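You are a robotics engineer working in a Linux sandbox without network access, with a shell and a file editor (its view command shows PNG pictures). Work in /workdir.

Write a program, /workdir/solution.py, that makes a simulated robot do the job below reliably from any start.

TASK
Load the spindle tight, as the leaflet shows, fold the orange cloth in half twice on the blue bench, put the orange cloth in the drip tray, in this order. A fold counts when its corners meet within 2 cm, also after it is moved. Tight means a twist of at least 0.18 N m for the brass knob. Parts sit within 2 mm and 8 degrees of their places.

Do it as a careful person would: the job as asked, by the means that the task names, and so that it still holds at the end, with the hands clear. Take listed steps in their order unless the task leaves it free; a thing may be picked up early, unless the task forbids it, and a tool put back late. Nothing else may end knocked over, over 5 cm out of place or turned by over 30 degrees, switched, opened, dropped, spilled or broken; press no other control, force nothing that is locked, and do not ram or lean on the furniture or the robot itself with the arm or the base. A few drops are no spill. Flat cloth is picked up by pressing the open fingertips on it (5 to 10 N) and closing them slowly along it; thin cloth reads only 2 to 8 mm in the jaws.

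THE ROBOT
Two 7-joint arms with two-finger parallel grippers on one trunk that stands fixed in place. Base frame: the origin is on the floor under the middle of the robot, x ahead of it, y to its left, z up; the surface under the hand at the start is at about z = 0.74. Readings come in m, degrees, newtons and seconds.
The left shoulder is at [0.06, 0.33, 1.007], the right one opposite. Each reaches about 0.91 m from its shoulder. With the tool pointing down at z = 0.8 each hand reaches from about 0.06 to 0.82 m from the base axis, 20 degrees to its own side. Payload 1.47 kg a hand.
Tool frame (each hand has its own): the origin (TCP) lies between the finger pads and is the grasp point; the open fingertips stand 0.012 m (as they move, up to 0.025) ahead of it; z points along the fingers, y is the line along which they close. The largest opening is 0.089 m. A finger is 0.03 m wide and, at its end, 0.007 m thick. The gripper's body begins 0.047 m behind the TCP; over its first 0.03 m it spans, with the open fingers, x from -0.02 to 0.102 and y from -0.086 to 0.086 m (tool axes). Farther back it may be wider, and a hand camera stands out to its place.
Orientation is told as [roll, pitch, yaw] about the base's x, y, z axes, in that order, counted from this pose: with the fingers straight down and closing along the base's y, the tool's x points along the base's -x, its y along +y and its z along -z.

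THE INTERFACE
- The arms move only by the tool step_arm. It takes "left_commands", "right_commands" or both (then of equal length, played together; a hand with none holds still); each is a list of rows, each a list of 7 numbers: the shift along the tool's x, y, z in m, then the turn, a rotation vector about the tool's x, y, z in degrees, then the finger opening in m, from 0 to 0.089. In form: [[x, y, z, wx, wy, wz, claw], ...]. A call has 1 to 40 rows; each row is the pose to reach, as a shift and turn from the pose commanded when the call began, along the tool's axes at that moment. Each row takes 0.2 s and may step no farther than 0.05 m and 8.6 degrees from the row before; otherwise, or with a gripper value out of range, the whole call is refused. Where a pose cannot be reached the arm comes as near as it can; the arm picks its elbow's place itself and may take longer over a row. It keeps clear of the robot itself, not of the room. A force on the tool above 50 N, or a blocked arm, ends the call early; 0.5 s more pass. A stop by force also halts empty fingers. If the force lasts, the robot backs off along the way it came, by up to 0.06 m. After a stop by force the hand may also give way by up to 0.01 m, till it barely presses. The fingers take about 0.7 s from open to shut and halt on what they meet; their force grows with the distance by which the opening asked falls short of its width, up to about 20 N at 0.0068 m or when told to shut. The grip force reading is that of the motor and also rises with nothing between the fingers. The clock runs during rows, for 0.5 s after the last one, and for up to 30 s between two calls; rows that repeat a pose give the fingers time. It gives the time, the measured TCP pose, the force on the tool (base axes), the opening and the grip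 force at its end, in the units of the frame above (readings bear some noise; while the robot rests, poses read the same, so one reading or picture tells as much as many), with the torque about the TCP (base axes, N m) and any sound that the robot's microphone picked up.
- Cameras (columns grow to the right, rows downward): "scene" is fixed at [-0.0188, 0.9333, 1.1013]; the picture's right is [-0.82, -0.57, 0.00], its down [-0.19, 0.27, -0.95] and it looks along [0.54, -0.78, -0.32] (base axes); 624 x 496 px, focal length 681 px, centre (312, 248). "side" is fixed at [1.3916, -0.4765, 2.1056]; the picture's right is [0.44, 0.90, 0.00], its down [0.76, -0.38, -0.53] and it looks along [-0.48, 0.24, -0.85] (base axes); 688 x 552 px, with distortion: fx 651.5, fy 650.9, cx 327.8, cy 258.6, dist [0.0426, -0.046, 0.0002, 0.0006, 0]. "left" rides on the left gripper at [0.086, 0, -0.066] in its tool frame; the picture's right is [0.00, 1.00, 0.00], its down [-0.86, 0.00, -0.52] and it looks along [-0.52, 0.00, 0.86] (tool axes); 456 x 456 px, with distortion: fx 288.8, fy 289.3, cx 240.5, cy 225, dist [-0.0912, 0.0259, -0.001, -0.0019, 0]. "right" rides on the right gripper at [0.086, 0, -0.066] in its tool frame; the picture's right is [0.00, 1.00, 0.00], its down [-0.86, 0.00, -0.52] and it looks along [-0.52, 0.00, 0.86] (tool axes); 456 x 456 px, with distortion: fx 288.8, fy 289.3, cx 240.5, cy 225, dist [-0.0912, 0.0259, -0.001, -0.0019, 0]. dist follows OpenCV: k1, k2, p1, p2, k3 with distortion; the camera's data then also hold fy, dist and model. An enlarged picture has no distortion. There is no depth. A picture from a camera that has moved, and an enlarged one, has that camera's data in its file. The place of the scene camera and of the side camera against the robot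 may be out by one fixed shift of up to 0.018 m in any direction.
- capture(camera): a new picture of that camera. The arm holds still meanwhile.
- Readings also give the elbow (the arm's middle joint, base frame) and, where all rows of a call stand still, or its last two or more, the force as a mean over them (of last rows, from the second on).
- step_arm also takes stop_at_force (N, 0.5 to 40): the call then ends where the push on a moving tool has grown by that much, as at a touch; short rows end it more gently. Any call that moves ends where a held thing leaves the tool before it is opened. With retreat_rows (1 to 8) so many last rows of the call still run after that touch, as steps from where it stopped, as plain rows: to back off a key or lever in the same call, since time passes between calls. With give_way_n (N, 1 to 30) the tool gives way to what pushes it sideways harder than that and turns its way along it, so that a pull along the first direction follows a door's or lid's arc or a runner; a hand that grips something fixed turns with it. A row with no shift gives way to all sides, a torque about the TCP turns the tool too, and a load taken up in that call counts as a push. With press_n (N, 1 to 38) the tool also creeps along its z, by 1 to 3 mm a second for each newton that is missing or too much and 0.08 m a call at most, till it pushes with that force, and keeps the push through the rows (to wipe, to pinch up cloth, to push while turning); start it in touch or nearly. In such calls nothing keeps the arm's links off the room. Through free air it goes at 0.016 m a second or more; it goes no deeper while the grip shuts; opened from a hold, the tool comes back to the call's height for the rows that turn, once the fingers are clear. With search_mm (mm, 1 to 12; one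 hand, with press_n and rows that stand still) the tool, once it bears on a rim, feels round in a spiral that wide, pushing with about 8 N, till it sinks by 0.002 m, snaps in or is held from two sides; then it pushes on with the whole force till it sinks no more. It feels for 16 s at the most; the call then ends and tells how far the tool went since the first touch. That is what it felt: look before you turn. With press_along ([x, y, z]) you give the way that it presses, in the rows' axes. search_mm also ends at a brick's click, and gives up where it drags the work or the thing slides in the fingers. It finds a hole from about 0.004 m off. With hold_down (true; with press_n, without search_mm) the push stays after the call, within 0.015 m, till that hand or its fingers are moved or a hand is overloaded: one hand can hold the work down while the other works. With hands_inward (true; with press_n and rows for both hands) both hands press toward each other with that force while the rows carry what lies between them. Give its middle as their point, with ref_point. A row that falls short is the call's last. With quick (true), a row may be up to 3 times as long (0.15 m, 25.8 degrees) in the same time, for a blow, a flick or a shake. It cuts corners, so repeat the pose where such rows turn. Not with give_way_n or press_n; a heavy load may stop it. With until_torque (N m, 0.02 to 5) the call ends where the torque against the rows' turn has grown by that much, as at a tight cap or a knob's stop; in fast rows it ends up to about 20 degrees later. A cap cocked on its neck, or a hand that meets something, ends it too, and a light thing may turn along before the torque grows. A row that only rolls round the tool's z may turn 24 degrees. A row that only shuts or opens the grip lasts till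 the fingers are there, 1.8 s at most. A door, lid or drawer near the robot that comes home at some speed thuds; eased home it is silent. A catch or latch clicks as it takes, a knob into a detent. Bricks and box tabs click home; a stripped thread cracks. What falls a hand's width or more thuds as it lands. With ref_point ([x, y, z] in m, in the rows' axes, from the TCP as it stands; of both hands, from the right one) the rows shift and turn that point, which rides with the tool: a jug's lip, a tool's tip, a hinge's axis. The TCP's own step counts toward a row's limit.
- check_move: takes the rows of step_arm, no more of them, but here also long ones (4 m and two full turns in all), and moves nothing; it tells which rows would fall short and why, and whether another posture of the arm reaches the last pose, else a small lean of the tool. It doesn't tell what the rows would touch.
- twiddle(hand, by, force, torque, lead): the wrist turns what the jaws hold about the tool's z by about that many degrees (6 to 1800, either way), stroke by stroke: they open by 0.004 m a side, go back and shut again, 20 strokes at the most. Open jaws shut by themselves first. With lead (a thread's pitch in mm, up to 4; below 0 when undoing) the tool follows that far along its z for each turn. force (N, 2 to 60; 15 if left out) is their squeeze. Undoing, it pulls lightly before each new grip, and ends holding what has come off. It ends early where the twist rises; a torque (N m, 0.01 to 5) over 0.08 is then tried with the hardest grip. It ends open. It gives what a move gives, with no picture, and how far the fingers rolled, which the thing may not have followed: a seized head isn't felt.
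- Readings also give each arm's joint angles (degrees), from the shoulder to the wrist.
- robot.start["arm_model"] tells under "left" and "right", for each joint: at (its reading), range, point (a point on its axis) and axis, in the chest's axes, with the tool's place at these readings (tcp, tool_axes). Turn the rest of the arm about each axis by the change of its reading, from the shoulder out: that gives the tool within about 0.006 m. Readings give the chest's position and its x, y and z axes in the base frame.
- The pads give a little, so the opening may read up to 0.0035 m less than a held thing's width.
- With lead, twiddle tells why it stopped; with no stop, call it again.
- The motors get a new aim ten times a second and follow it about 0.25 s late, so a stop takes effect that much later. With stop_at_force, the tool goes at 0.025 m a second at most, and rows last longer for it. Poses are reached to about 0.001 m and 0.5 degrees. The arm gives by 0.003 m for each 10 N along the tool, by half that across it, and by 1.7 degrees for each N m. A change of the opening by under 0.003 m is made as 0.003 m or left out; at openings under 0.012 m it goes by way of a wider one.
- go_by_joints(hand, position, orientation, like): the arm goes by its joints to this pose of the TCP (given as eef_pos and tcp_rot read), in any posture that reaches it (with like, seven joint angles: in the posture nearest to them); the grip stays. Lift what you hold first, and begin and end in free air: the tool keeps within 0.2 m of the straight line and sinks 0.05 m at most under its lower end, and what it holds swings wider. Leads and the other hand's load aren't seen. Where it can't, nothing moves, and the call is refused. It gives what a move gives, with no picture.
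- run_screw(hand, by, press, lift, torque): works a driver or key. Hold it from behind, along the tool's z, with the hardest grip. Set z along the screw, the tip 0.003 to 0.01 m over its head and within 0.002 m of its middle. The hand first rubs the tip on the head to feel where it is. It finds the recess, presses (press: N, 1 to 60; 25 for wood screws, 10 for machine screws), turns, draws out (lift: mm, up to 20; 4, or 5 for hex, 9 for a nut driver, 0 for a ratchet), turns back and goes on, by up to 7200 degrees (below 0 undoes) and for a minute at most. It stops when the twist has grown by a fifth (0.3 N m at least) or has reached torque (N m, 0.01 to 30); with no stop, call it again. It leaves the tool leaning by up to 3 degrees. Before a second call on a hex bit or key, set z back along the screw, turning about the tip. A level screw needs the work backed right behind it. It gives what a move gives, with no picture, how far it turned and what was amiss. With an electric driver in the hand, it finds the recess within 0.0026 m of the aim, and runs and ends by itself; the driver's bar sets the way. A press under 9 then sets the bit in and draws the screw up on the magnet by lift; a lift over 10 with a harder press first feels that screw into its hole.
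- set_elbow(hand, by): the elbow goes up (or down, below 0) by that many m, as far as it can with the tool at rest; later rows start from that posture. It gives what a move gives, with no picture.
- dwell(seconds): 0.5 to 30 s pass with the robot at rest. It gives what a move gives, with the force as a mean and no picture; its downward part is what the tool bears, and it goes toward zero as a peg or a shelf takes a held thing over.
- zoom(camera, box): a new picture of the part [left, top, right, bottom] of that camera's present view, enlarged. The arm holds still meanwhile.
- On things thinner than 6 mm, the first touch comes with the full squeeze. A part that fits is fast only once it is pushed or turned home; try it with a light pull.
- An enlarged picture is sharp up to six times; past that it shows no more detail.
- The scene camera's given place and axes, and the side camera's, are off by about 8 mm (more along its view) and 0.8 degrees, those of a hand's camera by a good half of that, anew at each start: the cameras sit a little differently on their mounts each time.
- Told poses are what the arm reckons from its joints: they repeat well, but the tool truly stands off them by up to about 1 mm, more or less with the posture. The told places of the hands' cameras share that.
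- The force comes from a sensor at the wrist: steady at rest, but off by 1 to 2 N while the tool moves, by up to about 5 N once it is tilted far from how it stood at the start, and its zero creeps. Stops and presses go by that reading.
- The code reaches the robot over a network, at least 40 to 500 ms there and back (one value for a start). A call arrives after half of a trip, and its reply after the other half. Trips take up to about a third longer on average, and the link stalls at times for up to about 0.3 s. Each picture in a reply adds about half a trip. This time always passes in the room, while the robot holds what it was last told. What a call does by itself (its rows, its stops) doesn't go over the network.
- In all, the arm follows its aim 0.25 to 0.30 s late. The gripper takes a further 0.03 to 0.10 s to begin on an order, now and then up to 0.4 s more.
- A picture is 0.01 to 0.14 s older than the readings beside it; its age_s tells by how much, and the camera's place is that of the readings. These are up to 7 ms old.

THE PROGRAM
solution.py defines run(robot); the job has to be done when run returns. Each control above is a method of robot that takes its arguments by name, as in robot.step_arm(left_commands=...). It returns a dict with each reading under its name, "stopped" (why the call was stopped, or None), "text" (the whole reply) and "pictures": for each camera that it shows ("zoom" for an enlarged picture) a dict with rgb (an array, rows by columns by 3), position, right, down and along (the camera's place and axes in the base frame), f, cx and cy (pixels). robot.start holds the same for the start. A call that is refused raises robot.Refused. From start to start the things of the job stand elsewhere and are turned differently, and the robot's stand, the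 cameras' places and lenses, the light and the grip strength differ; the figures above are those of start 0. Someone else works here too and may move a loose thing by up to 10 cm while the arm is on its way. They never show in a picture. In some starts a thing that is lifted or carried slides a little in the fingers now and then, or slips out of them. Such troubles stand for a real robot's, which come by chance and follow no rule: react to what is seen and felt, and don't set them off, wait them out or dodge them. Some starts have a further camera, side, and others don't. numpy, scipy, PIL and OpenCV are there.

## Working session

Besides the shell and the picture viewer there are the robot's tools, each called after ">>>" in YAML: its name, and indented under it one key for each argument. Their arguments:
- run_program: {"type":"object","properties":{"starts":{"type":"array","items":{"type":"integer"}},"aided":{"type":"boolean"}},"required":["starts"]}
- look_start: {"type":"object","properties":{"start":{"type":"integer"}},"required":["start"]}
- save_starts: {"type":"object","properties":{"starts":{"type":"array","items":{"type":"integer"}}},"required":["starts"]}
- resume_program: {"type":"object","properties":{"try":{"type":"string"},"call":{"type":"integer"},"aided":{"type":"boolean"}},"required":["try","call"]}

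Start 0 reads:
time_s: 0.0
left_eef_pos: [0.5832, 0.3208, 1.0083]
left_tcp_rot: [0.0, 0.0, 0.1]
left_wrist_force: [0.0, 0.0, 0.0]
left_wrist_torque: [0.0, 0.0, 0.0]
left_gripper_width: 0.0888
left_grip_force: 0.0
left_joint angles: [116.6, -52.9, -82.2, 95.2, -52.3, 93.0, -144.4]
left_elbow: [0.209, 0.5121, 1.189]
right_eef_pos: [0.4259, -0.1799, 1.0234]
right_tcp_rot: [0.1, 0.0, 0.0]
right_wrist_force: [0.0, 0.0, 0.0]
right_wrist_torque: [0.0, 0.0, 0.0]
right_gripper_width: 0.0888
right_grip_force: 0.1
right_joint angles: [81.8, -26.8, -49.7, 123.2, -20.7, 75.8, -139.3]
right_elbow: [0.0849, -0.4368, 1.2841]
chest position: [-0.0001, -0.0001, 1.0069]
chest axes: [[1.0, 0.0004, 0.0], [-0.0004, 1.0, 0.0], [0.0, 0.0, 1.0]]
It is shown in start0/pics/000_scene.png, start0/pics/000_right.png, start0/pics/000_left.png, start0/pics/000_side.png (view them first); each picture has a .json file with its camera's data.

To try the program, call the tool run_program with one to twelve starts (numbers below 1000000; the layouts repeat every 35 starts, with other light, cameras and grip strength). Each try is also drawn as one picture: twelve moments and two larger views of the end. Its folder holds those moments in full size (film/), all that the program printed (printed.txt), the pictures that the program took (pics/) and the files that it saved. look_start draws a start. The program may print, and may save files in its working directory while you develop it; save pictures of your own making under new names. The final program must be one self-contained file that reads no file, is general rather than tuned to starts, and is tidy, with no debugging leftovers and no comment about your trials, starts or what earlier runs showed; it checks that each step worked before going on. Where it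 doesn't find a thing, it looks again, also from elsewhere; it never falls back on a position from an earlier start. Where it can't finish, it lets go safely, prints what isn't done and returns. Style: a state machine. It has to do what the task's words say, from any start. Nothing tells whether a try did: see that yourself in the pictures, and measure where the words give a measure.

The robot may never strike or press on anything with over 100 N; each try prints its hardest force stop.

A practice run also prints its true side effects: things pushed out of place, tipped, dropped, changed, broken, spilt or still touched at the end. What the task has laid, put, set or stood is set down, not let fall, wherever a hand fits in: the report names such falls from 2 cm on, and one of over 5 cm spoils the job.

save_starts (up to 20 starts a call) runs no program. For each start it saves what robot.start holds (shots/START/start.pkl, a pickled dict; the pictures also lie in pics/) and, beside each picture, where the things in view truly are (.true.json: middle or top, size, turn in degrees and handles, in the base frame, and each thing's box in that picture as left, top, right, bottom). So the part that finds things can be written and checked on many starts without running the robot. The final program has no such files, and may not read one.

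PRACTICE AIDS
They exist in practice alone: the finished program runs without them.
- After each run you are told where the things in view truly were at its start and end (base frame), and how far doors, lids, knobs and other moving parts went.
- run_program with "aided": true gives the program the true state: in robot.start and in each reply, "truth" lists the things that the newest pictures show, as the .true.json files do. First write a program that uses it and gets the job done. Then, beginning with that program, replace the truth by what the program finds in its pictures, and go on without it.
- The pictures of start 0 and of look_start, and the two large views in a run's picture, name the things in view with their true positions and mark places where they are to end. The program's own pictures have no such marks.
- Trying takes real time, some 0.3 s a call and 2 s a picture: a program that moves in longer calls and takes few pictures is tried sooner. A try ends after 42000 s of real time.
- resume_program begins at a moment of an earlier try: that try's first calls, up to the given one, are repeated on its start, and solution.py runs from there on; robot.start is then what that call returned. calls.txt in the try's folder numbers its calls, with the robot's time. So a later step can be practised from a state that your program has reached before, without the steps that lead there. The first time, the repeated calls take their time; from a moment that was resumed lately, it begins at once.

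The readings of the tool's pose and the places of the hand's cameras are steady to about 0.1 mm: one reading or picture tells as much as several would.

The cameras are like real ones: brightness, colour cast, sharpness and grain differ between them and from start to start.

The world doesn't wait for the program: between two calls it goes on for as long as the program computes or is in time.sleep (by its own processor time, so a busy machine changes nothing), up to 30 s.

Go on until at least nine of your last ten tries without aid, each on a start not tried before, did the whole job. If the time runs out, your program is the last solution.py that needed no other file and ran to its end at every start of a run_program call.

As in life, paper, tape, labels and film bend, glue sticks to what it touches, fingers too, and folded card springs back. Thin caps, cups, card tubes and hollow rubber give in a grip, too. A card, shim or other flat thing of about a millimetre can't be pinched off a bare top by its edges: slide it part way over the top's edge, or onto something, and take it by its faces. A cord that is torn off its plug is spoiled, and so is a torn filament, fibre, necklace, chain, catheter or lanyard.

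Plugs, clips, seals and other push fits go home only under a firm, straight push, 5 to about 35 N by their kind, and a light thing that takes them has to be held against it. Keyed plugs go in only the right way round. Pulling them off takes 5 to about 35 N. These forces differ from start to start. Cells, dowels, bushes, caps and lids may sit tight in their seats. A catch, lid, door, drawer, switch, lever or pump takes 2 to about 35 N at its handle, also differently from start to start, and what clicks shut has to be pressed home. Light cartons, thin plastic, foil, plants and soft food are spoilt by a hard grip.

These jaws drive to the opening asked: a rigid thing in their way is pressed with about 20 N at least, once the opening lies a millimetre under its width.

```bash
cd /workdir; ls -laR . | head -50; for f in start0/pics/*.json; do echo $f; cat $f; echo; done; nproc; free -g; python3 -V
```

```text
.:
total 16
drwxr-xr-x  4 agent agent 4096 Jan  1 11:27 .
drwxr-xr-x 22 root  root  4096 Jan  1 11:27 ..
drwxr-xr-x  2 agent agent 4096 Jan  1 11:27 pics
drwxr-xr-x  3 agent agent 4096 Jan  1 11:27 start0

./pics:
total 8
drwxr-xr-x 2 agent agent 4096 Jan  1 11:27 .
drwxr-xr-x 4 agent agent 4096 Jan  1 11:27 ..

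./start0:
total 12
drwxr-xr-x 3 agent agent 4096 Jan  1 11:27 .
drwxr-xr-x 4 agent agent 4096 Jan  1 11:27 ..
drwxr-xr-x 2 agent agent 4096 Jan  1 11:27 pics

./start0/pics:
total 1656
drwxr-xr-x 2 agent agent   4096 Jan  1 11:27 .
drwxr-xr-x 3 agent agent   4096 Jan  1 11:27 ..
-rw-r--r-- 1 agent agent    274 Jan  1  1970 000_left.json
-rw-r--r-- 1 agent agent 310411 Jan  1  1970 000_left.png
-rw-r--r-- 1 agent agent    272 Jan  1  1970 000_right.json
-rw-r--r-- 1 agent agent 289429 Jan  1  1970 000_right.png
-rw-r--r-- 1 agent agent    199 Jan  1  1970 000_scene.json
-rw-r--r-- 1 agent agent 482161 Jan  1  1970 000_scene.png
-rw-r--r-- 1 agent agent    275 Jan  1  1970 000_side.json
-rw-r--r-- 1 agent agent 584156 Jan  1  1970 000_side.png
start0/pics/000_left.json
{"position": [0.4962, 0.3202, 1.0756], "right": [-0.0016, 1.0, 0.0018], "down": [0.8555, 0.0005, 0.5178], "along": [0.5178, 0.0024, -0.8555], "f": 288.8, "cx": 240.5, "cy": 225.0, "fy": 289.3, "dist": [-0.0912, 0.0259, -0.001, -0.0019, 0], "model": "radial", "age_s": 0.033}
start0/pics/000_right.json
{"position": [0.3388, -0.1802, 1.0913], "right": [0.0009, 1.0, 0.0025], "down": [0.856, -0.002, 0.5169], "along": [0.5169, 0.0017, -0.856], "f": 288.8, "cx": 240.5, "cy": 225.0, "fy": 289.3, "dist": [-0.0912, 0.0259, -0.001, -0.0019, 0], "model": "radial", "age_s": 0.039}
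start0/pics/000_scene.json
{"position": [-0.0188, 0.9333, 1.1013], "right": [-0.8194, -0.5732, 0.0], "down": [-0.1857, 0.2655, -0.9461], "along": [0.5423, -0.7752, -0.324], "f": 681.4, "cx": 312.0, "cy": 248.0, "age_s": 0.037}
start0/pics/000_side.json
{"position": [1.3916, -0.4765, 2.1056], "right": [0.4446, 0.8957, 0.0], "down": [0.7571, -0.3758, -0.5344], "along": [-0.4787, 0.2376, -0.8452], "f": 651.5, "cx": 327.8, "cy": 258.6, "fy": 650.9, "dist": [0.0426, -0.046, 0.0002, 0.0006, 0], "model": "radial", "age_s": 0.026}
2
               total        used        free      shared  buff/cache   available
Mem:               3           0           3           0           0           3
Swap:              0           0           0
Python 3.13.15
```

View /workdir/start0/pics/000_scene.png

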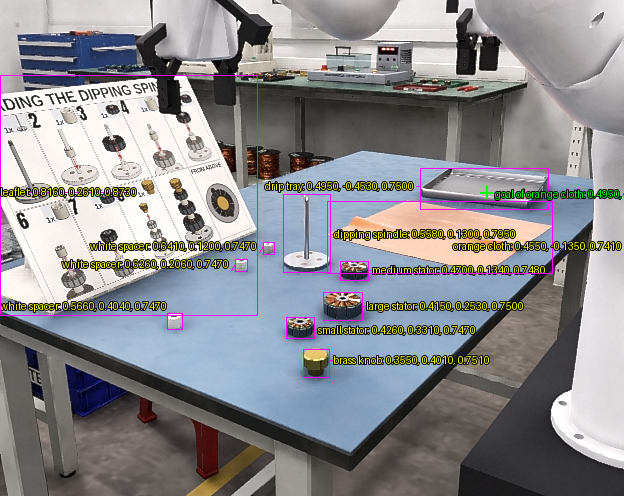

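View /workdir/start0/pics/000_side.png

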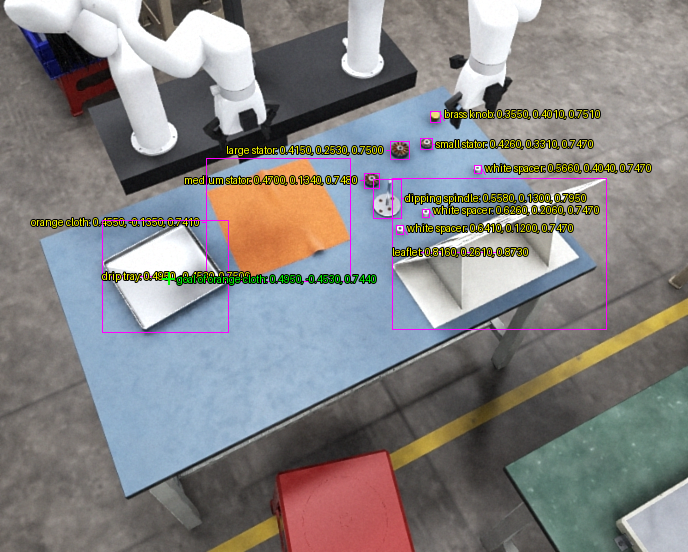

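View /workdir/start0/pics/000_left.png

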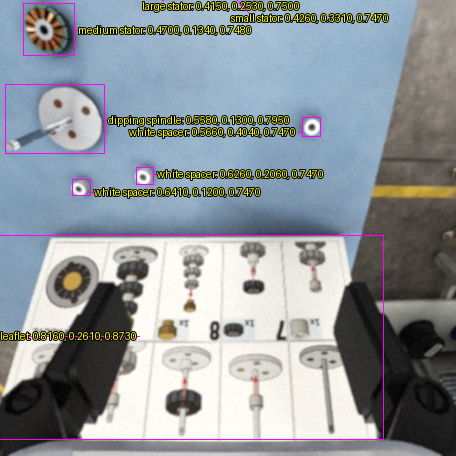

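View /workdir/start0/pics/000_right.png

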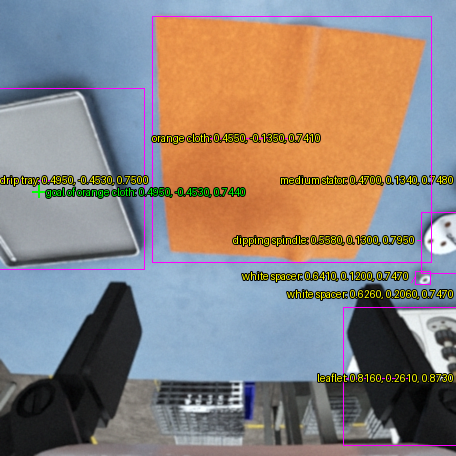

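>>> save_starts:
  starts: [0,1,2,3,4,5,6,7,8,9,10,11,12,13,14,15,16,17,18,19]

```text
shots/0: start.pkl, pics/000_scene.true.json, pics/000_right.true.json, pics/000_left.true.json, pics/000_side.true.json
shots/1: start.pkl, pics/000_scene.true.json, pics/000_right.true.json, pics/000_left.true.json, pics/000_side.true.json
shots/2: start.pkl, pics/000_scene.true.json, pics/000_right.true.json, pics/000_left.true.json, pics/000_side.true.json
shots/3: start.pkl, pics/000_scene.true.json, pics/000_right.true.json, pics/000_left.true.json, pics/000_side.true.json
shots/4: start.pkl, pics/000_scene.true.json, pics/000_right.true.json, pics/000_left.true.json, pics/000_side.true.json
shots/5: start.pkl, pics/000_scene.true.json, pics/000_right.true.json, pics/000_left.true.json, pics/000_side.true.json
shots/6: start.pkl, pics/000_scene.true.json, pics/000_right.true.json, pics/000_left.true.json, pics/000_side.true.json
shots/7: start.pkl, pics/000_scene.true.json, pics/000_right.true.json, pics/000_left.true.json, pics/000_side.true.json
shots/8: start.pkl, pics/000_scene.true.json, pics/000_right.true.json, pics/000_left.true.json, pics/000_side.true.json
shots/9: start.pkl, pics/000_scene.true.json, pics/000_right.true.json, pics/000_left.true.json, pics/000_side.true.json
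shots/10: start.pkl, pics/000_scene.true.json, pics/000_right.true.json, pics/000_left.true.json, pics/000_side.true.json
shots/11: start.pkl, pics/000_scene.true.json, pics/000_right.true.json, pics/000_left.true.json, pics/000_side.true.json
shots/12: start.pkl, pics/000_scene.true.json, pics/000_right.true.json, pics/000_left.true.json, pics/000_side.true.json
shots/13: start.pkl, pics/000_scene.true.json, pics/000_right.true.json, pics/000_left.true.json, pics/000_side.true.json
shots/14: start.pkl, pics/000_scene.true.json, pics/000_right.true.json, pics/000_left.true.json, pics/000_side.true.json
shots/15: start.pkl, pics/000_scene.true.json, pics/000_right.true.json, pics/000_left.true.json, pics/000_side.true.json
shots/16: start.pkl, pics/000_scene.true.json, pics/000_right.true.json, pics/000_left.true.json, pics/000_side.true.json
shots/17: start.pkl, pics/000_scene.true.json, pics/000_right.true.json, pics/000_left.true.json, pics/000_side.true.json
shots/18: start.pkl, pics/000_scene.true.json, pics/000_right.true.json, pics/000_left.true.json, pics/000_side.true.json
shots/19: start.pkl, pics/000_scene.true.json, pics/000_right.true.json, pics/000_left.true.json, pics/000_side.true.json
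```

```bash
cd /workdir; ls shots/0 shots/0/pics; for f in shots/0/pics/*.true.json; do echo $f; cat $f; echo; done; python3 -c "
import pickle
d=pickle.load(open('shots/0/start.pkl','rb'))
for k,v in d.items():
    if k=='pictures':
        for c,p in v.items(): print(c,{a:(b if a!='rgb' else b.shape) for a,b in p.items()})
    else: print(k,repr(v))
"; python3 -c "import cv2,scipy,numpy;print(cv2.__version__,scipy.__version__,numpy.__version__)"; pip list 2>/dev/null
```

```text
shots/0:
pics
start.pkl

shots/0/pics:
000_left.json
000_left.png
000_left.true.json
000_right.json
000_right.png
000_right.true.json
000_scene.json
000_scene.png
000_scene.true.json
000_side.json
000_side.png
000_side.true.json
shots/0/pics/000_left.true.json
{"time_s": 0.0, "things": [{"name": "dipping spindle", "centre": [0.558, 0.13, 0.795], "size": [0.072, 0.07, 0.11], "yaw": -176.0, "tilt": 0, "foot_top_z": [0.74, 0.85], "box": [5, 84, 104, 153]}, {"name": "white spacer", "centre": [0.641, 0.12, 0.747], "size": [0.016, 0.016, 0.014], "yaw": -160.0, "tilt": 0, "foot_top_z": [0.74, 0.754], "box": [72, 179, 90, 195]}, {"name": "large stator", "centre": [0.415, 0.253, 0.75], "size": [0.048, 0.048, 0.02], "yaw": 59.0, "tilt": 0, "foot_top_z": [0.74, 0.76], "box": [142, -21, 184, -9]}, {"name": "white spacer", "centre": [0.626, 0.206, 0.747], "size": [0.016, 0.016, 0.014], "yaw": 55.0, "tilt": 0, "foot_top_z": [0.74, 0.754], "box": [136, 167, 153, 184]}, {"name": "medium stator", "centre": [0.47, 0.134, 0.748], "size": [0.04, 0.04, 0.017], "yaw": 82.0, "tilt": 0, "foot_top_z": [0.74, 0.757], "box": [23, 3, 74, 55]}, {"name": "white spacer", "centre": [0.566, 0.404, 0.747], "size": [0.016, 0.016, 0.014], "yaw": -103.0, "tilt": 0, "foot_top_z": [0.74, 0.754], "box": [302, 117, 320, 136]}, {"name":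 "small stator", "centre": [0.426, 0.331, 0.747], "size": [0.032, 0.032, 0.015], "yaw": -12.0, "tilt": 0, "foot_top_z": [0.74, 0.755], "box": [231, -21, 265, -6]}, {"name": "brass knob", "centre": [0.355, 0.401, 0.751], "size": [0.026, 0.026, 0.023], "yaw": -77.0, "tilt": 0, "foot_top_z": [0.74, 0.763]}, {"name": "orange cloth", "centre": [0.455, -0.135, 0.741], "corners": [[0.299, -0.271, 0.741], [0.596, -0.287, 0.741], [0.608, -0.003, 0.741], [0.314, 0.017, 0.741]], "top_z": 0.752, "own_corners": [[0.314, 0.017, 0.741], [0.299, -0.271, 0.741], [0.596, -0.287, 0.741], [0.608, -0.003, 0.741]], "lies_open": 1.0}, {"name": "blue bench", "top": [0.6, -0.1, 0.74], "size": [1.18, 0.68], "yaw": -90.0}, {"name": "drip tray", "top": [0.495, -0.453, 0.744], "size": [0.219, 0.219], "yaw": -82.0}, {"name": "leaflet", "centre": [0.816, 0.261, 0.873], "size": [0.42, 0.193, 0.265], "yaw": -89.0, "tilt": 0, "foot_top_z": [0.74, 1.005], "box": [-6, 235, 383, 439]}, {"name": "drip tray", "centre": [0.495, -0.453, 0.75], "size": [0.225, 0.225, 0.02], "yaw": -82.0, "tilt": 0, "foot_top_z": [0.74, 0.76]}]}
shots/0/pics/000_right.true.json
{"time_s": 0.0, "things": [{"name": "dipping spindle", "centre": [0.558, 0.13, 0.795], "size": [0.072, 0.07, 0.11], "yaw": -176.0, "tilt": 0, "foot_top_z": [0.74, 0.85], "box": [421, 212, 484, 273]}, {"name": "white spacer", "centre": [0.641, 0.12, 0.747], "size": [0.016, 0.016, 0.014], "yaw": -160.0, "tilt": 0, "foot_top_z": [0.74, 0.754], "box": [415, 271, 430, 284]}, {"name": "large stator", "centre": [0.415, 0.253, 0.75], "size": [0.048, 0.048, 0.02], "yaw": 59.0, "tilt": 0, "foot_top_z": [0.74, 0.76]}, {"name": "white spacer", "centre": [0.626, 0.206, 0.747], "size": [0.016, 0.016, 0.014], "yaw": 55.0, "tilt": 0, "foot_top_z": [0.74, 0.754], "box": [466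, 263, 482, 277]}, {"name": "medium stator", "centre": [0.47, 0.134, 0.748], "size": [0.04, 0.04, 0.017], "yaw": 82.0, "tilt": 0, "foot_top_z": [0.74, 0.757], "box": [457, 164, 484, 196]}, {"name": "white spacer", "centre": [0.566, 0.404, 0.747], "size": [0.016, 0.016, 0.014], "yaw": -103.0, "tilt": 0, "foot_top_z": [0.74, 0.754]}, {"name": "small stator", "centre": [0.426, 0.331, 0.747], "size": [0.032, 0.032, 0.015], "yaw": -12.0, "tilt": 0, "foot_top_z": [0.74, 0.755]}, {"name": "brass knob", "centre": [0.355, 0.401, 0.751], "size": [0.026, 0.026, 0.023], "yaw": -77.0, "tilt": 0, "foot_top_z": [0.74, 0.763]}, {"name": "orange cloth", "centre": [0.455, -0.135, 0.741], "corners": [[0.299, -0.271, 0.741], [0.596, -0.287, 0.741], [0.608, -0.003, 0.741], [0.314, 0.017, 0.741]], "top_z": 0.752, "own_corners": [[0.314, 0.017, 0.741], [0.299, -0.271, 0.741], [0.596, -0.287, 0.741], [0.608, -0.003, 0.741]], "lies_open": 1.0, "box": [152, 16, 431, 262]}, {"name": "blue bench", "top": [0.6, -0.1, 0.74], "size": [1.18, 0.68], "yaw": -90.0}, {"name": "drip tray", "top": [0.495, -0.453, 0.744], "size": [0.219, 0.219], "yaw": -82.0}, {"name": "leaflet", "centre": [0.816, 0.261, 0.873], "size": [0.42, 0.193, 0.265], "yaw": -89.0, "tilt": 0, "foot_top_z": [0.74, 1.005], "box": [343, 307, 483, 445]}, {"name": "drip tray", "centre": [0.495, -0.453, 0.75], "size": [0.225, 0.225, 0.02], "yaw": -82.0, "tilt": 0, "foot_top_z": [0.74, 0.76], "box": [-6, 88, 144, 269]}]}
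shots/0/pics/000_scene.true.json
{"time_s": 0.0, "things": [{"name": "dipping spindle", "centre": [0.558, 0.13, 0.795], "size": [0.072, 0.07, 0.11], "yaw": -176.0, "tilt": 0, "foot_top_z": [0.74, 0.85], "box": [283, 194, 330, 272]}, {"name": "white spacer", "centre": [0.641, 0.12, 0.747], "size": [0.016, 0.016, 0.014], "yaw": -160.0, "tilt": 0, "foot_top_z": [0.74, 0.754], "box": [263, 242, 274, 254]}, {"name": "large stator", "centre": [0.415, 0.253, 0.75], "size": [0.048, 0.048, 0.02], "yaw": 59.0, "tilt": 0, "foot_top_z": [0.74, 0.76], "box": [323, 292, 362, 320]}, {"name": "white spacer", "centre": [0.626, 0.206, 0.747], "size": [0.016, 0.016, 0.014], "yaw": 55.0, "tilt": 0, "foot_top_z": [0.74, 0.754], "box": [235, 259, 247, 271]}, {"name": "medium stator", "centre": [0.47, 0.134, 0.748], "size": [0.04, 0.04, 0.017], "yaw": 82.0, "tilt": 0, "foot_top_z": [0.74, 0.757], "box": [340, 261, 368, 280]}, {"name": "white spacer", "centre": [0.566, 0.404, 0.747], "size": [0.016, 0.016, 0.014], "yaw": -103.0, "tilt": 0, "foot_top_z": [0.74, 0.754], "box": [167, 313, 182, 329]}, {"name": "small stator", "centre": [0.426, 0.331, 0.747], "size": [0.032, 0.032, 0.015], "yaw": -12.0, "tilt": 0, "foot_top_z": [0.74, 0.755], "box": [286, 317, 314, 338]}, {"name": "brass knob", "centre": [0.355, 0.401, 0.751], "size": [0.026, 0.026, 0.023], "yaw": -77.0, "tilt": 0, "foot_top_z": [0.74, 0.763], "box": [303, 349, 329, 377]}, {"name": "orange cloth", "centre": [0.455, -0.135, 0.741], "corners": [[0.299, -0.271, 0.741], [0.596, -0.287, 0.741], [0.608, -0.003, 0.741], [0.314, 0.017, 0.741]], "top_z": 0.752, "own_corners": [[0.314, 0.017, 0.741], [0.299, -0.271, 0.741], [0.596, -0.287, 0.741], [0.608, -0.003, 0.741]], "lies_open": 1.0, "box": [327, 201, 552, 273]}, {"name": "blue bench",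 "top": [0.6, -0.1, 0.74], "size": [1.18, 0.68], "yaw": -90.0}, {"name": "drip tray", "top": [0.495, -0.453, 0.744], "size": [0.219, 0.219], "yaw": -82.0}, {"name": "leaflet", "centre": [0.816, 0.261, 0.873], "size": [0.42, 0.193, 0.265], "yaw": -89.0, "tilt": 0, "foot_top_z": [0.74, 1.005], "box": [0, 75, 257, 315]}, {"name": "drip tray", "centre": [0.495, -0.453, 0.75], "size": [0.225, 0.225, 0.02], "yaw": -82.0, "tilt": 0, "foot_top_z": [0.74, 0.76], "box": [420, 168, 548, 209]}]}
shots/0/pics/000_side.true.json
{"time_s": 0.0, "things": [{"name": "dipping spindle", "centre": [0.558, 0.13, 0.795], "size": [0.072, 0.07, 0.11], "yaw": -176.0, "tilt": 0, "foot_top_z": [0.74, 0.85], "box": [373, 179, 401, 218]}, {"name": "white spacer", "centre": [0.641, 0.12, 0.747], "size": [0.016, 0.016, 0.014], "yaw": -160.0, "tilt": 0, "foot_top_z": [0.74, 0.754], "box": [396, 225, 403, 234]}, {"name": "large stator", "centre": [0.415, 0.253, 0.75], "size": [0.048, 0.048, 0.02], "yaw": 59.0, "tilt": 0, "foot_top_z": [0.74, 0.76], "box": [390, 141, 409, 159]}, {"name": "white spacer", "centre": [0.626, 0.206, 0.747], "size": [0.016, 0.016, 0.014], "yaw": 55.0, "tilt": 0, "foot_top_z": [0.74, 0.754], "box": [422, 209, 429, 217]}, {"name": "medium stator", "centre": [0.47, 0.134, 0.748], "size": [0.04, 0.04, 0.017], "yaw": 82.0, "tilt": 0, "foot_top_z": [0.74, 0.757], "box": [364, 173, 379, 188]}, {"name": "white spacer", "centre": [0.566, 0.404, 0.747], "size": [0.016, 0.016, 0.014], "yaw": -103.0, "tilt": 0, "foot_top_z": [0.74, 0.754], "box": [474, 165, 481, 173]}, {"name": "small stator", "centre": [0.426, 0.331, 0.747], "size": [0.032, 0.032, 0.015], "yaw": -12.0, "tilt": 0, "foot_top_z": [0.74, 0.755], "box": [420, 138, 432, 149]}, {"name": "brass knob", "centre": [0.355, 0.401, 0.751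], "size": [0.026, 0.026, 0.023], "yaw": -77.0, "tilt": 0, "foot_top_z": [0.74, 0.763], "box": [430, 111, 440, 122]}, {"name": "orange cloth", "centre": [0.455, -0.135, 0.741], "corners": [[0.299, -0.271, 0.741], [0.596, -0.287, 0.741], [0.608, -0.003, 0.741], [0.314, 0.017, 0.741]], "top_z": 0.752, "own_corners": [[0.314, 0.017, 0.741], [0.299, -0.271, 0.741], [0.596, -0.287, 0.741], [0.608, -0.003, 0.741]], "lies_open": 1.0, "box": [206, 158, 350, 281]}, {"name": "blue bench", "top": [0.6, -0.1, 0.74], "size": [1.18, 0.68], "yaw": -90.0}, {"name": "drip tray", "top": [0.495, -0.453, 0.744], "size": [0.219, 0.219], "yaw": -82.0}, {"name": "leaflet", "centre": [0.816, 0.261, 0.873], "size": [0.42, 0.193, 0.265], "yaw": -89.0, "tilt": 0, "foot_top_z": [0.74, 1.005], "box": [392, 178, 606, 329]}, {"name": "drip tray", "centre": [0.495, -0.453, 0.75], "size": [0.225, 0.225, 0.02], "yaw": -82.0, "tilt": 0, "foot_top_z": [0.74, 0.76], "box": [102, 220, 228, 332]}]}
stopped None
text 'time_s: 0.0\nleft_eef_pos: [0.5832, 0.3208, 1.0083]\nleft_tcp_rot: [0.0, 0.0, 0.1]\nleft_wrist_force: [0.0, 0.0, 0.0]\nleft_wrist_torque: [0.0, 0.0, 0.0]\nleft_gripper_width: 0.0888\nleft_grip_force: 0.0\nleft_joint angles: [116.6, -52.9, -82.2, 95.2, -52.3, 93.0, -144.4]\nleft_elbow: [0.209, 0.5121, 1.189]\nright_eef_pos: [0.4259, -0.1799, 1.0234]\nright_tcp_rot: [0.1, 0.0, 0.0]\nright_wrist_force: [0.0, 0.0, 0.0]\nright_wrist_torque: [0.0, 0.0, 0.0]\nright_gripper_width: 0.0888\nright_grip_force: 0.1\nright_joint angles: [81.8, -26.8, -49.7, 123.2, -20.7, 75.8, -139.3]\nright_elbow: [0.0849, -0.4368, 1.2841]\nchest position: [-0.0001, -0.0001, 1.0069]\nchest axes: [[1.0, 0.0004, 0.0], [-0.0004, 1.0, 0.0], [0.0, 0.0, 1.0]]'
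time_s 0.0
left_eef_pos [0.5832, 0.3208, 1.0083]
left_tcp_rot [0.0, 0.0, 0.1]
left_wrist_force [0.0, 0.0, 0.0]
left_wrist_torque [0.0, 0.0, 0.0]
left_gripper_width 0.0888
left_grip_force 0.0
left_joint angles [116.6, -52.9, -82.2, 95.2, -52.3, 93.0, -144.4]
left_elbow [0.209, 0.5121, 1.189]
right_eef_pos [0.4259, -0.1799, 1.0234]
right_tcp_rot [0.1, 0.0, 0.0]
right_wrist_force [0.0, 0.0, 0.0]
right_wrist_torque [0.0, 0.0, 0.0]
right_gripper_width 0.0888
right_grip_force 0.1
right_joint angles [81.8, -26.8, -49.7, 123.2, -20.7, 75.8, -139.3]
right_elbow [0.0849, -0.4368, 1.2841]
chest position [-0.0001, -0.0001, 1.0069]
chest axes [[1.0, 0.0004, 0.0], [-0.0004, 1.0, 0.0], [0.0, 0.0, 1.0]]
scene {'position': array([-0.0188,  0.9333,  1.1013]), 'right': array([-0.8194, -0.5732,  0.    ]), 'down': array([-0.1857,  0.2655, -0.9461]), 'along': array([ 0.5423, -0.7752, -0.324 ]), 'f': 681.4, 'cx': 312.0, 'cy': 248.0, 'age_s': 0.037, 'rgb': (496, 624, 3)}
right {'position': array([ 0.3388, -0.1802,  1.0913]), 'right': array([9.0e-04, 1.0e+00, 2.5e-03]), 'down': array([ 0.856 , -0.002 ,  0.5169]), 'along': array([ 0.5169,  0.0017, -0.856 ]), 'f': 288.8, 'cx': 240.5, 'cy': 225.0, 'fy': 289.3, 'dist': array([-0.0912,  0.0259, -0.001 , -0.0019,  0.    ]), 'model': 'radial', 'age_s': 0.039, 'rgb': (456, 456, 3)}
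left {'position': array([0.4962, 0.3202, 1.0756]), 'right': array([-0.0016,  1.    ,  0.0018]), 'down': array([8.555e-01, 5.000e-04, 5.178e-01]), 'along': array([ 0.5178,  0.0024, -0.8555]), 'f': 288.8, 'cx': 240.5, 'cy': 225.0, 'fy': 289.3, 'dist': array([-0.0912,  0.0259, -0.001 , -0.0019,  0.    ]), 'model': 'radial', 'age_s': 0.033, 'rgb': (456, 456, 3)}
side {'position': array([ 1.3916, -0.4765,  2.1056]), 'right': array([0.4446, 0.8957, 0.    ]), 'down': array([ 0.7571, -0.3758, -0.5344]), 'along': array([-0.4787,  0.2376, -0.8452]), 'f': 651.5, 'cx': 327.8, 'cy': 258.6, 'fy': 650.9, 'dist': array([ 0.0426, -0.046 ,  0.0002,  0.0006,  0.    ]), 'model': 'radial', 'age_s': 0.026, 'rgb': (552, 688, 3)}
arm_model {'left': {'at': [116.62, -52.92, -82.18, 95.21, -52.33, 93.04, -144.41], 'range': [[-175.0, 175.0], [-116.0, 118.0], [-175.0, 175.0], [-3.0, 181.0], [-175.0, 175.0], [-95.0, 178.0], [-175.0, 175.0]], 'point': [[0.06, 0.33, 0.0], [0.06, 0.33, 0.0], [0.1648, 0.539, 0.1766], [0.2093, 0.5118, 0.1823], [0.5213, 0.3646, 0.2479], [0.5213, 0.3646, 0.2479], [0.5832, 0.3204, 0.1509]], 'axis': [[0.0, 0.0, -1.0], [0.894, -0.4481, 0.0], [-0.3575, -0.7132, -0.6029], [0.3893, 0.473, -0.7904], [-0.8129, 0.5799, -0.0533], [0.5808, 0.8141, 0.0], [-0.0002, 0.0001, 1.0]], 'slides': [False, False, False, False, False, False, False], 'tcp': [0.5832, 0.3204, 0.0011], 'tool_axes': [[-1.0, -0.0014, -0.0002], [-0.0014, 1.0, -0.0001], [0.0002, -0.0001, -1.0]]}, 'right': {'at': [81.8, -26.84, -49.73, 123.24, -20.74, 75.8, -139.35], 'range': [[-175.0, 175.0], [-116.0, 118.0], [-175.0, 175.0], [-3.0, 181.0], [-175.0, 175.0], [-95.0, 178.0], [-175.0, 175.0]], 'point': [[0.06, -0.33, 0.0], [0.06, -0.33, 0.0], [0.0411, -0.4609, 0.2614], [0.0851, -0.4367, 0.2768], [0.3685, -0.2298, 0.2631], [0.3685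, -0.2298, 0.2631], [0.4261, -0.1802, 0.1661]], 'axis': [[0.0, 0.0, 1.0], [-0.9898, 0.1426, 0.0], [-0.0644, -0.4468, 0.8923], [-0.5427, 0.7661, 0.3445], [0.7357, 0.6314, -0.245], [-0.651, 0.7591, 0.0013], [-0.0006, 0.0012, -1.0]], 'slides': [False, False, False, False, False, False, False], 'tcp': [0.4261, -0.18, 0.0163], 'tool_axes': [[-1.0, 0.0007, 0.0006], [0.0007, 1.0, 0.0012], [-0.0006, 0.0012, -1.0]]}}
4.12.0 1.16.1 2.3.5
```

>>> save_starts:
  starts: [20,21,22,23,24,25,26,27,28,29,30,31,32,33,34,35,36,37,38,39]

```text
shots/20: start.pkl, pics/000_scene.true.json, pics/000_right.true.json, pics/000_left.true.json, pics/000_side.true.json
shots/21: start.pkl, pics/000_scene.true.json, pics/000_right.true.json, pics/000_left.true.json, pics/000_side.true.json
shots/22: start.pkl, pics/000_scene.true.json, pics/000_right.true.json, pics/000_left.true.json, pics/000_side.true.json
shots/23: start.pkl, pics/000_scene.true.json, pics/000_right.true.json, pics/000_left.true.json, pics/000_side.true.json
shots/24: start.pkl, pics/000_scene.true.json, pics/000_right.true.json, pics/000_left.true.json, pics/000_side.true.json
shots/25: start.pkl, pics/000_scene.true.json, pics/000_right.true.json, pics/000_left.true.json, pics/000_side.true.json
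shots/26: start.pkl, pics/000_scene.true.json, pics/000_right.true.json, pics/000_left.true.json, pics/000_side.true.json
shots/27: start.pkl, pics/000_scene.true.json, pics/000_right.true.json, pics/000_left.true.json, pics/000_side.true.json
shots/28: start.pkl, pics/000_scene.true.json, pics/000_right.true.json, pics/000_left.true.json, pics/000_side.true.json
shots/29: start.pkl, pics/000_scene.true.json, pics/000_right.true.json, pics/000_left.true.json, pics/000_side.true.json
shots/30: start.pkl, pics/000_scene.true.json, pics/000_right.true.json, pics/000_left.true.json, pics/000_side.true.json
shots/31: start.pkl, pics/000_scene.true.json, pics/000_right.true.json, pics/000_left.true.json, pics/000_side.true.json
shots/32: start.pkl, pics/000_scene.true.json, pics/000_right.true.json, pics/000_left.true.json, pics/000_side.true.json
shots/33: start.pkl, pics/000_scene.true.json, pics/000_right.true.json, pics/000_left.true.json, pics/000_side.true.json
shots/34: start.pkl, pics/000_scene.true.json, pics/000_right.true.json, pics/000_left.true.json, pics/000_side.true.json
shots/35: start.pkl, pics/000_scene.true.json, pics/000_right.true.json, pics/000_left.true.json, pics/000_side.true.json
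shots/36: start.pkl, pics/000_scene.true.json, pics/000_right.true.json, pics/000_left.true.json, pics/000_side.true.json
shots/37: start.pkl, pics/000_scene.true.json, pics/000_right.true.json, pics/000_left.true.json, pics/000_side.true.json
shots/38: start.pkl, pics/000_scene.true.json, pics/000_right.true.json, pics/000_left.true.json, pics/000_side.true.json
shots/39: start.pkl, pics/000_scene.true.json, pics/000_right.true.json, pics/000_left.true.json, pics/000_side.true.json
```

```bash
cd /workdir; cat > dump.py <<'E'
import pickle,json,glob,sys
import numpy as np
for s in range(40):
    try: d=pickle.load(open(f'shots/{s}/start.pkl','rb'))
    except Exception as e: continue
    T={}
    t=json.load(open(f'shots/{s}/pics/000_scene.true.json'))['things']
    print('==',s,list(d['pictures']),'L',d['left_eef_pos'],d['left_tcp_rot'],'R',d['right_eef_pos'],d['right_tcp_rot'],'chest',d['chest position'])
    for c,p in d['pictures'].items(): print('    ',c,p['rgb'].shape,p['position'],p['along'],p['f'])
    for x in t:
        print('  ',x['name'],x.get('centre',x.get('top')),x.get('size'),x.get('yaw'),x.get('corners',''),x.get('top_z',''))
E
python3 dump.py > dump.txt; head -150 dump.txt
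```

```text
== 0 ['scene', 'right', 'left', 'side'] L [0.5832, 0.3208, 1.0083] [0.0, 0.0, 0.1] R [0.4259, -0.1799, 1.0234] [0.1, 0.0, 0.0] chest [-0.0001, -0.0001, 1.0069]
     scene (496, 624, 3) [-0.0188  0.9333  1.1013] [ 0.5423 -0.7752 -0.324 ] 681.4
     right (456, 456, 3) [ 0.3388 -0.1802  1.0913] [ 0.5169  0.0017 -0.856 ] 288.8
     left (456, 456, 3) [0.4962 0.3202 1.0756] [ 0.5178  0.0024 -0.8555] 288.8
     side (552, 688, 3) [ 1.3916 -0.4765  2.1056] [-0.4787  0.2376 -0.8452] 651.5
   dipping spindle [0.558, 0.13, 0.795] [0.072, 0.07, 0.11] -176.0  
   white spacer [0.641, 0.12, 0.747] [0.016, 0.016, 0.014] -160.0  
   large stator [0.415, 0.253, 0.75] [0.048, 0.048, 0.02] 59.0  
   white spacer [0.626, 0.206, 0.747] [0.016, 0.016, 0.014] 55.0  
   medium stator [0.47, 0.134, 0.748] [0.04, 0.04, 0.017] 82.0  
   white spacer [0.566, 0.404, 0.747] [0.016, 0.016, 0.014] -103.0  
   small stator [0.426, 0.331, 0.747] [0.032, 0.032, 0.015] -12.0  
   brass knob [0.355, 0.401, 0.751] [0.026, 0.026, 0.023] -77.0  
   orange cloth [0.455, -0.135, 0.741] None None [[0.299, -0.271, 0.741], [0.596, -0.287, 0.741], [0.608, -0.003, 0.741], [0.314, 0.017, 0.741]] 0.752
   blue bench [0.6, -0.1, 0.74] [1.18, 0.68] -90.0  
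   drip tray [0.495, -0.453, 0.744] [0.219, 0.219] -82.0  
   leaflet [0.816, 0.261, 0.873] [0.42, 0.193, 0.265] -89.0  
   drip tray [0.495, -0.453, 0.75] [0.225, 0.225, 0.02] -82.0  
== 1 ['scene', 'right', 'left', 'side'] L [0.3914, 0.247, 1.0917] [0.0, 0.0, 0.1] R [0.4354, -0.1561, 1.0299] [0.0, 0.0, 0.1] chest [-0.0001, 0.0001, 1.0069]
     scene (496, 624, 3) [0.8836 0.7313 1.6336] [-0.3518 -0.6286 -0.6936] 549.0
     right (456, 456, 3) [ 0.3491 -0.1551  1.0977] [ 5.179e-01  5.000e-04 -8.555e-01] 288.8
     left (456, 456, 3) [0.3048 0.2477 1.1596] [ 5.171e-01  2.000e-04 -8.560e-01] 288.8
     side (552, 688, 3) [0.1734 0.7891 1.632 ] [ 0.2434 -0.6187 -0.7469] 535.6
   dipping spindle [0.522, 0.353, 0.795] [0.072, 0.07, 0.11] 2.0  
   white spacer [0.336, 0.17, 0.747] [0.016, 0.016, 0.014] -94.0  
   large stator [0.546, 0.117, 0.75] [0.048, 0.048, 0.02] 91.0  
   white spacer [0.568, 0.232, 0.747] [0.016, 0.016, 0.014] -135.0  
   medium stator [0.338, 0.302, 0.748] [0.04, 0.04, 0.017] 107.0  
   white spacer [0.568, 0.186, 0.747] [0.016, 0.016, 0.014] 140.0  
   small stator [0.482, 0.198, 0.747] [0.032, 0.032, 0.015] -11.0  
   brass knob [0.38, 0.07, 0.751] [0.026, 0.026, 0.023] -130.0  
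   orange cloth [0.428, -0.146, 0.741] None None [[0.265, -0.273, 0.741], [0.561, -0.305, 0.741], [0.588, -0.023, 0.741], [0.296, 0.014, 0.741]] 0.752
   blue bench [0.55, -0.1, 0.74] [1.18, 0.68] -90.0  
   drip tray [0.444, -0.431, 0.744] [0.219, 0.219] -88.0  
   drip tray [0.444, -0.431, 0.75] [0.225, 0.225, 0.02] -88.0  
== 2 ['scene', 'right', 'left', 'side'] L [0.5386, 0.3348, 1.002] [0.0, -0.1, 0.1] R [0.4284, -0.176, 1.0799] [0.0, -0.1, 0.0] chest [0.0001, -0.0002, 1.0069]
     scene (496, 624, 3) [0.0545 0.9862 1.1449] [ 0.4774 -0.8075 -0.3464] 639.1
     right (456, 456, 3) [ 0.3418 -0.1766  1.1473] [ 5.174e-01 -1.000e-04 -8.557e-01] 288.8
     left (456, 456, 3) [0.4519 0.3342 1.069 ] [ 0.5177  0.0012 -0.8556] 288.8
     side (552, 688, 3) [1.1919 0.5129 1.7348] [-0.4808 -0.4396 -0.7587] 551.4
   dipping spindle [0.548, 0.15, 0.795] [0.072, 0.07, 0.11] 102.0  
   white spacer [0.549, 0.277, 0.747] [0.016, 0.016, 0.014] -178.0  
   large stator [0.662, 0.201, 0.75] [0.048, 0.048, 0.02] -27.0  
   white spacer [0.702, 0.383, 0.747] [0.016, 0.016, 0.014] 164.0  
   medium stator [0.458, 0.221, 0.748] [0.04, 0.04, 0.017] -178.0  
   white spacer [0.545, 0.374, 0.747] [0.016, 0.016, 0.014] 70.0  
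   small stator [0.347, 0.154, 0.747] [0.032, 0.032, 0.015] 149.0  
   brass knob [0.451, 0.156, 0.751] [0.026, 0.026, 0.023] 81.0  
   orange cloth [0.573, -0.084, 0.741] None None [[0.421, 0.057, 0.741], [0.428, -0.232, 0.741], [0.725, -0.225, 0.741], [0.716, 0.059, 0.741]] 0.752
   blue bench [0.65, -0.05, 0.74] [1.18, 0.68] -90.0  
   drip tray [0.621, -0.349, 0.744] [0.219, 0.219] -91.0  
   leaflet [0.862, 0.226, 0.873] [0.42, 0.193, 0.265] -92.0  
   drip tray [0.621, -0.349, 0.75] [0.225, 0.225, 0.02] -91.0  
== 3 ['scene', 'right', 'left', 'side'] L [0.4724, 0.2656, 1.0184] [0.1, 0.1, 0.0] R [0.4365, -0.1524, 0.9936] [0.1, 0.0, 0.1] chest [0.0, 0.0001, 1.007]
     scene (496, 624, 3) [0.2536 0.8867 1.505 ] [ 0.189  -0.6988 -0.6899] 572.3
     right (456, 456, 3) [ 0.3503 -0.1536  1.061 ] [ 0.518   0.0035 -0.8553] 288.8
     left (456, 456, 3) [0.3862 0.2649 1.0857] [ 0.5168  0.0025 -0.8561] 288.8
     side (552, 688, 3) [0.9688 0.683  1.666 ] [-0.3746 -0.5949 -0.7112] 608.4
   dipping spindle [0.623, 0.326, 0.795] [0.072, 0.07, 0.11] 17.0  
   white spacer [0.523, 0.258, 0.747] [0.016, 0.016, 0.014] 48.0  
   large stator [0.515, 0.104, 0.75] [0.048, 0.048, 0.02] -142.0  
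   white spacer [0.349, 0.195, 0.747] [0.016, 0.016, 0.014] 46.0  
   medium stator [0.409, 0.251, 0.748] [0.04, 0.04, 0.017] 1.0  
   white spacer [0.414, 0.085, 0.747] [0.016, 0.016, 0.014] 76.0  
   small stator [0.57, 0.214, 0.747] [0.032, 0.032, 0.015] 6.0  
   brass knob [0.467, 0.399, 0.751] [0.026, 0.026, 0.023] 154.0  
   orange cloth [0.488, -0.132, 0.741] None None [[0.328, 0.0, 0.741], [0.351, -0.287, 0.741], [0.648, -0.264, 0.741], [0.622, 0.018, 0.741]] 0.752
   blue bench [0.6, -0.1, 0.74] [1.18, 0.68] -90.0  
   drip tray [0.526, -0.445, 0.744] [0.219, 0.219] -99.0  
   leaflet [0.791, 0.192, 0.873] [0.42, 0.193, 0.265] -90.0  
   drip tray [0.526, -0.445, 0.75] [0.225, 0.225, 0.02] -99.0  
== 4 ['scene', 'right', 'left', 'side'] L [0.4113, 0.2118, 1.0551] [0.0, 0.1, 0.0] R [0.4945, -0.2015, 0.9959] [0.0, -0.1, 0.0] chest [-0.0002, -0.0, 1.0072]
     scene (496, 624, 3) [-0.0277  0.87    1.2382] [ 0.4813 -0.7575 -0.4411] 591.9
     right (456, 456, 3) [ 0.4086 -0.2014  1.0633] [ 0.5183 -0.0026 -0.8553] 288.8
     left (456, 456, 3) [0.3267 0.2118 1.1198] [ 0.5152 -0.0018 -0.8571] 288.8
     side (552, 688, 3) [1.2449 0.0817 1.7625] [-0.6315 -0.2464 -0.7352] 538.5
   dipping spindle [0.346, 0.17, 0.795] [0.072, 0.07, 0.11] 110.0  
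   white spacer [0.237, 0.098, 0.747] [0.016, 0.016, 0.014] -141.0  
   large stator [0.476, 0.113, 0.75] [0.048, 0.048, 0.02] -16.0  
   white spacer [0.404, 0.028, 0.747] [0.016, 0.016, 0.014] -97.0  
   medium stator [0.463, 0.275, 0.748] [0.04, 0.04, 0.017] -55.0  
   white spacer [0.546, 0.055, 0.747] [0.016, 0.016, 0.014] -29.0  
   small stator [0.283, 0.263, 0.747] [0.032, 0.032, 0.015] -148.0  
   brass knob [0.47, 0.214, 0.751] [0.026, 0.026, 0.023] 57.0  
   orange cloth [0.379, -0.179, 0.741] None None [[0.224, -0.042, 0.741], [0.237, -0.33, 0.741], [0.535, -0.317, 0.741], [0.518, -0.033, 0.741]] 0.752
   blue bench [0.55, -0.15, 0.74] [1.18, 0.68] -90.0  
   drip tray [0.429, -0.536, 0.744] [0.219, 0.219] -71.0  
   leaflet [0.738, 0.141, 0.873] [0.42, 0.193, 0.265] -87.0  
   drip tray [0.429, -0.536, 0.75] [0.225, 0.225, 0.02] -71.0  
== 5 ['scene', 'right', 'left', 'side'] L [0.4293, 0.3739, 1.092] [0.0, 0.0, 0.1] R [0.4581, -0.0664, 1.0066] [0.0, 0.0, 0.0] chest [-0.0001, 0.0001, 1.007]
     scene (496, 624, 3) [-0.0768  1.0497  1.1081] [ 0.5452 -0.78   -0.3073] 679.9
     right (456, 456, 3) [ 0.3717 -0.0655  1.0745] [ 5.166e-01 -1.000e-04 -8.563e-01] 288.8
     left (456, 456, 3) [0.3427 0.3746 1.1596] [ 5.169e-01  5.000e-04 -8.560e-01] 288.8
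     side (552, 688, 3) [-0.1941  1.1115  1.7581] [ 0.4362 -0.581  -0.6871] 777.1
   dipping spindle [0.577, 0.259, 0.795] [0.072, 0.07, 0.11] 7.0  
   white spacer [0.473, 0.278, 0.747] [0.016, 0.016, 0.014] 150.0  
   large stator [0.429, 0.468, 0.75] [0.048, 0.048, 0.02] 31.0  
   white spacer [0.363, 0.306, 0.747] [0.016, 0.016, 0.014] -1.0  
   medium stator [0.432, 0.383, 0.748] [0.04, 0.04, 0.017] 133.0  
   white spacer [0.358, 0.399, 0.747] [0.016, 0.016, 0.014] -119.0  
   small stator [0.407, 0.241, 0.747] [0.032, 0.032, 0.015] -174.0  
   brass knob [0.492, 0.223, 0.751] [0.026, 0.026, 0.023] 26.0  
   orange cloth [0.503, 0.008, 0.741] None None [[0.334, 0.128, 0.741], [0.379, -0.157, 0.741], [0.673, -0.111, 0.741], [0.625, 0.168, 0.741]] 0.752
   blue bench [0.6, 0.05, 0.74] [1.18, 0.68] -90.0  
   drip tray [0.492, -0.326, 0.744] [0.219, 0.219] -83.0  
   drip tray [0.492, -0.326, 0.75] [0.225, 0.225, 0.02] -83.0  
   leaflet [0.758, 0.318, 0.873] [0.42, 0.193, 0.265] -94.0  
== 6 ['scene', 'right', 'left', 'side'] L [0.3907, 0.2479, 1.0819] [0.0, 0.0, 0.0] R [0.4481, -0.1146, 0.9857] [0.0, 0.0, 0.0] chest [0.0001, 0.0001, 1.0071]
     scene (496, 624, 3) [-0.0748  0.9563  1.255 ] [ 0.4925 -0.7397 -0.4586] 623.4
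     right (456, 456, 3) [ 0.3626 -0.1141  1.0538] [ 5.181e-01 -5.000e-04 -8.554e-01] 288.8
     left (456, 456, 3) [0.3046 0.2483 1.1495] [ 0.5172 -0.0015 -0.8559] 288.8
     side (552, 688, 3) [-0.0089  1.589   1.8354] [ 0.2727 -0.7707 -0.5759] 777.1
   dipping spindle [0.567, 0.241, 0.795] [0.072, 0.07, 0.11] -108.0  
   white spacer [0.503, 0.314, 0.747] [0.016, 0.016, 0.014] -100.0  
   large stator [0.381, 0.223, 0.75] [0.048, 0.048, 0.02] 113.0  
   white spacer [0.552, 0.124, 0.747] [0.016, 0.016, 0.014] 135.0  
   medium stator [0.253, 0.236, 0.748] [0.04, 0.04, 0.017] 24.0  
   white spacer [0.386, 0.381, 0.747] [0.016, 0.016, 0.014] 119.0  
   small stator [0.315, 0.12, 0.747] [0.032, 0.032, 0.015] -103.0  
   brass knob [0.239, 0.103, 0.751] [0.026, 0.026, 0.023] -131.0  
   orange cloth [0.42, -0.07, 0.741] None None [[0.259, -0.2, 0.741], [0.555, -0.228, 0.741], [0.578, 0.056, 0.741], [0.285, 0.087, 0.741]] 0.752
   blue bench [0.55, -0.05, 0.74] [1.18, 0.68] -90.0  
   drip tray [0.507, -0.365, 0.744] [0.219, 0.219] -86.0  
   drip tray [0.507, -0.365, 0.75] [0.225, 0.225, 0.02] -86.0  
   leaflet [0.754, 0.255, 0.873] [0.42, 0.193, 0.265] -97.0  
== 7 ['scene', 'right', 'left', 'side'] L [0.4208, 0.1919, 1.028] [0.0, 0.0, 0.0] R [0.4462, -0.1226, 1.0085] [0.0, 0.1, -0.1] chest [0.0002, -0.0001, 1.0072]
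     scene (496, 624, 3) [-0.1154  0.8656  1.2115] [ 0.6245 -0.6469 -0.4376] 681.4
     right (456, 456, 3) [ 0.359  -0.1231  1.0762] [ 5.150e-01 -2.000e-04 -8.572e-01] 288.8
     left (456, 456, 3) [0.334  0.1917 1.0952] [ 5.164e-01  8.000e-04 -8.563e-01] 288.8
     side (552, 688, 3) [ 1.3637 -0.2995  1.7397] [-0.5811  0.1701 -0.7958] 550.4
   dipping spindle [0.499, 0.163, 0.795] [0.072, 0.07, 0.11] -7.0  
   white spacer [0.421, 0.426, 0.747] [0.016, 0.016, 0.014] -90.0  
   large stator [0.613, 0.157, 0.75] [0.048, 0.048, 0.02] -47.0  
   white spacer [0.367, 0.436, 0.747] [0.016, 0.016, 0.014] -107.0  
   medium stator [0.432, 0.353, 0.748] [0.04, 0.04, 0.017] 52.0  
   white spacer [0.553, 0.239, 0.747] [0.016, 0.016, 0.014] -25.0  
   small stator [0.504, 0.276, 0.747] [0.032, 0.032, 0.015] -84.0  
   brass knob [0.339, 0.141, 0.751] [0.026, 0.026, 0.023] -92.0  
   orange cloth [0.542, -0.066, 0.741] None None [[0.383, 0.067, 0.741], [0.404, -0.221, 0.741], [0.701, -0.199, 0.741], [0.677, 0.083, 0.741]] 0.752
   blue bench [0.65, -0.05, 0.74] [1.18, 0.68] -90.0  
   drip tray [0.496, -0.378, 0.744] [0.219, 0.219] -91.0  
   drip tray [0.496, -0.378, 0.75] [0.225, 0.225, 0.02] -91.0  
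   leaflet [0.818, 0.284, 0.873] [0.42, 0.193, 0.265] -86.0  
== 8 ['scene', 'right', 'left', 'side'] L [0.4453, 0.2349, 1.0784] [0.0, 0.0, 0.0] R [0.3729, -0.1186, 1.0793] [0.0, 0.0, 0.1] chest [-0.0001, 0.0001, 1.007]
     scene (496, 624, 3) [-0.0646  0.9071  1.1067] [ 0.5516 -0.7774 -0.3022] 669.9
     right (456, 456, 3) [ 0.2876 -0.1189  1.1471] [ 5.171e-01  4.000e-04 -8.559e-01] 288.8
     left (456, 456, 3) [0.3592 0.2347 1.1461] [ 5.172e-01  7.000e-04 -8.559e-01] 288.8
     side (552, 688, 3) [1.0348 0.6266 1.6795] [-0.4523 -0.5176 -0.7263] 512.9
   dipping spindle [0.332, 0.375, 0.795] [0.072, 0.07, 0.11] 40.0  
   white spacer [0.312, 0.056, 0.747] [0.016, 0.016, 0.014] 179.0  
```

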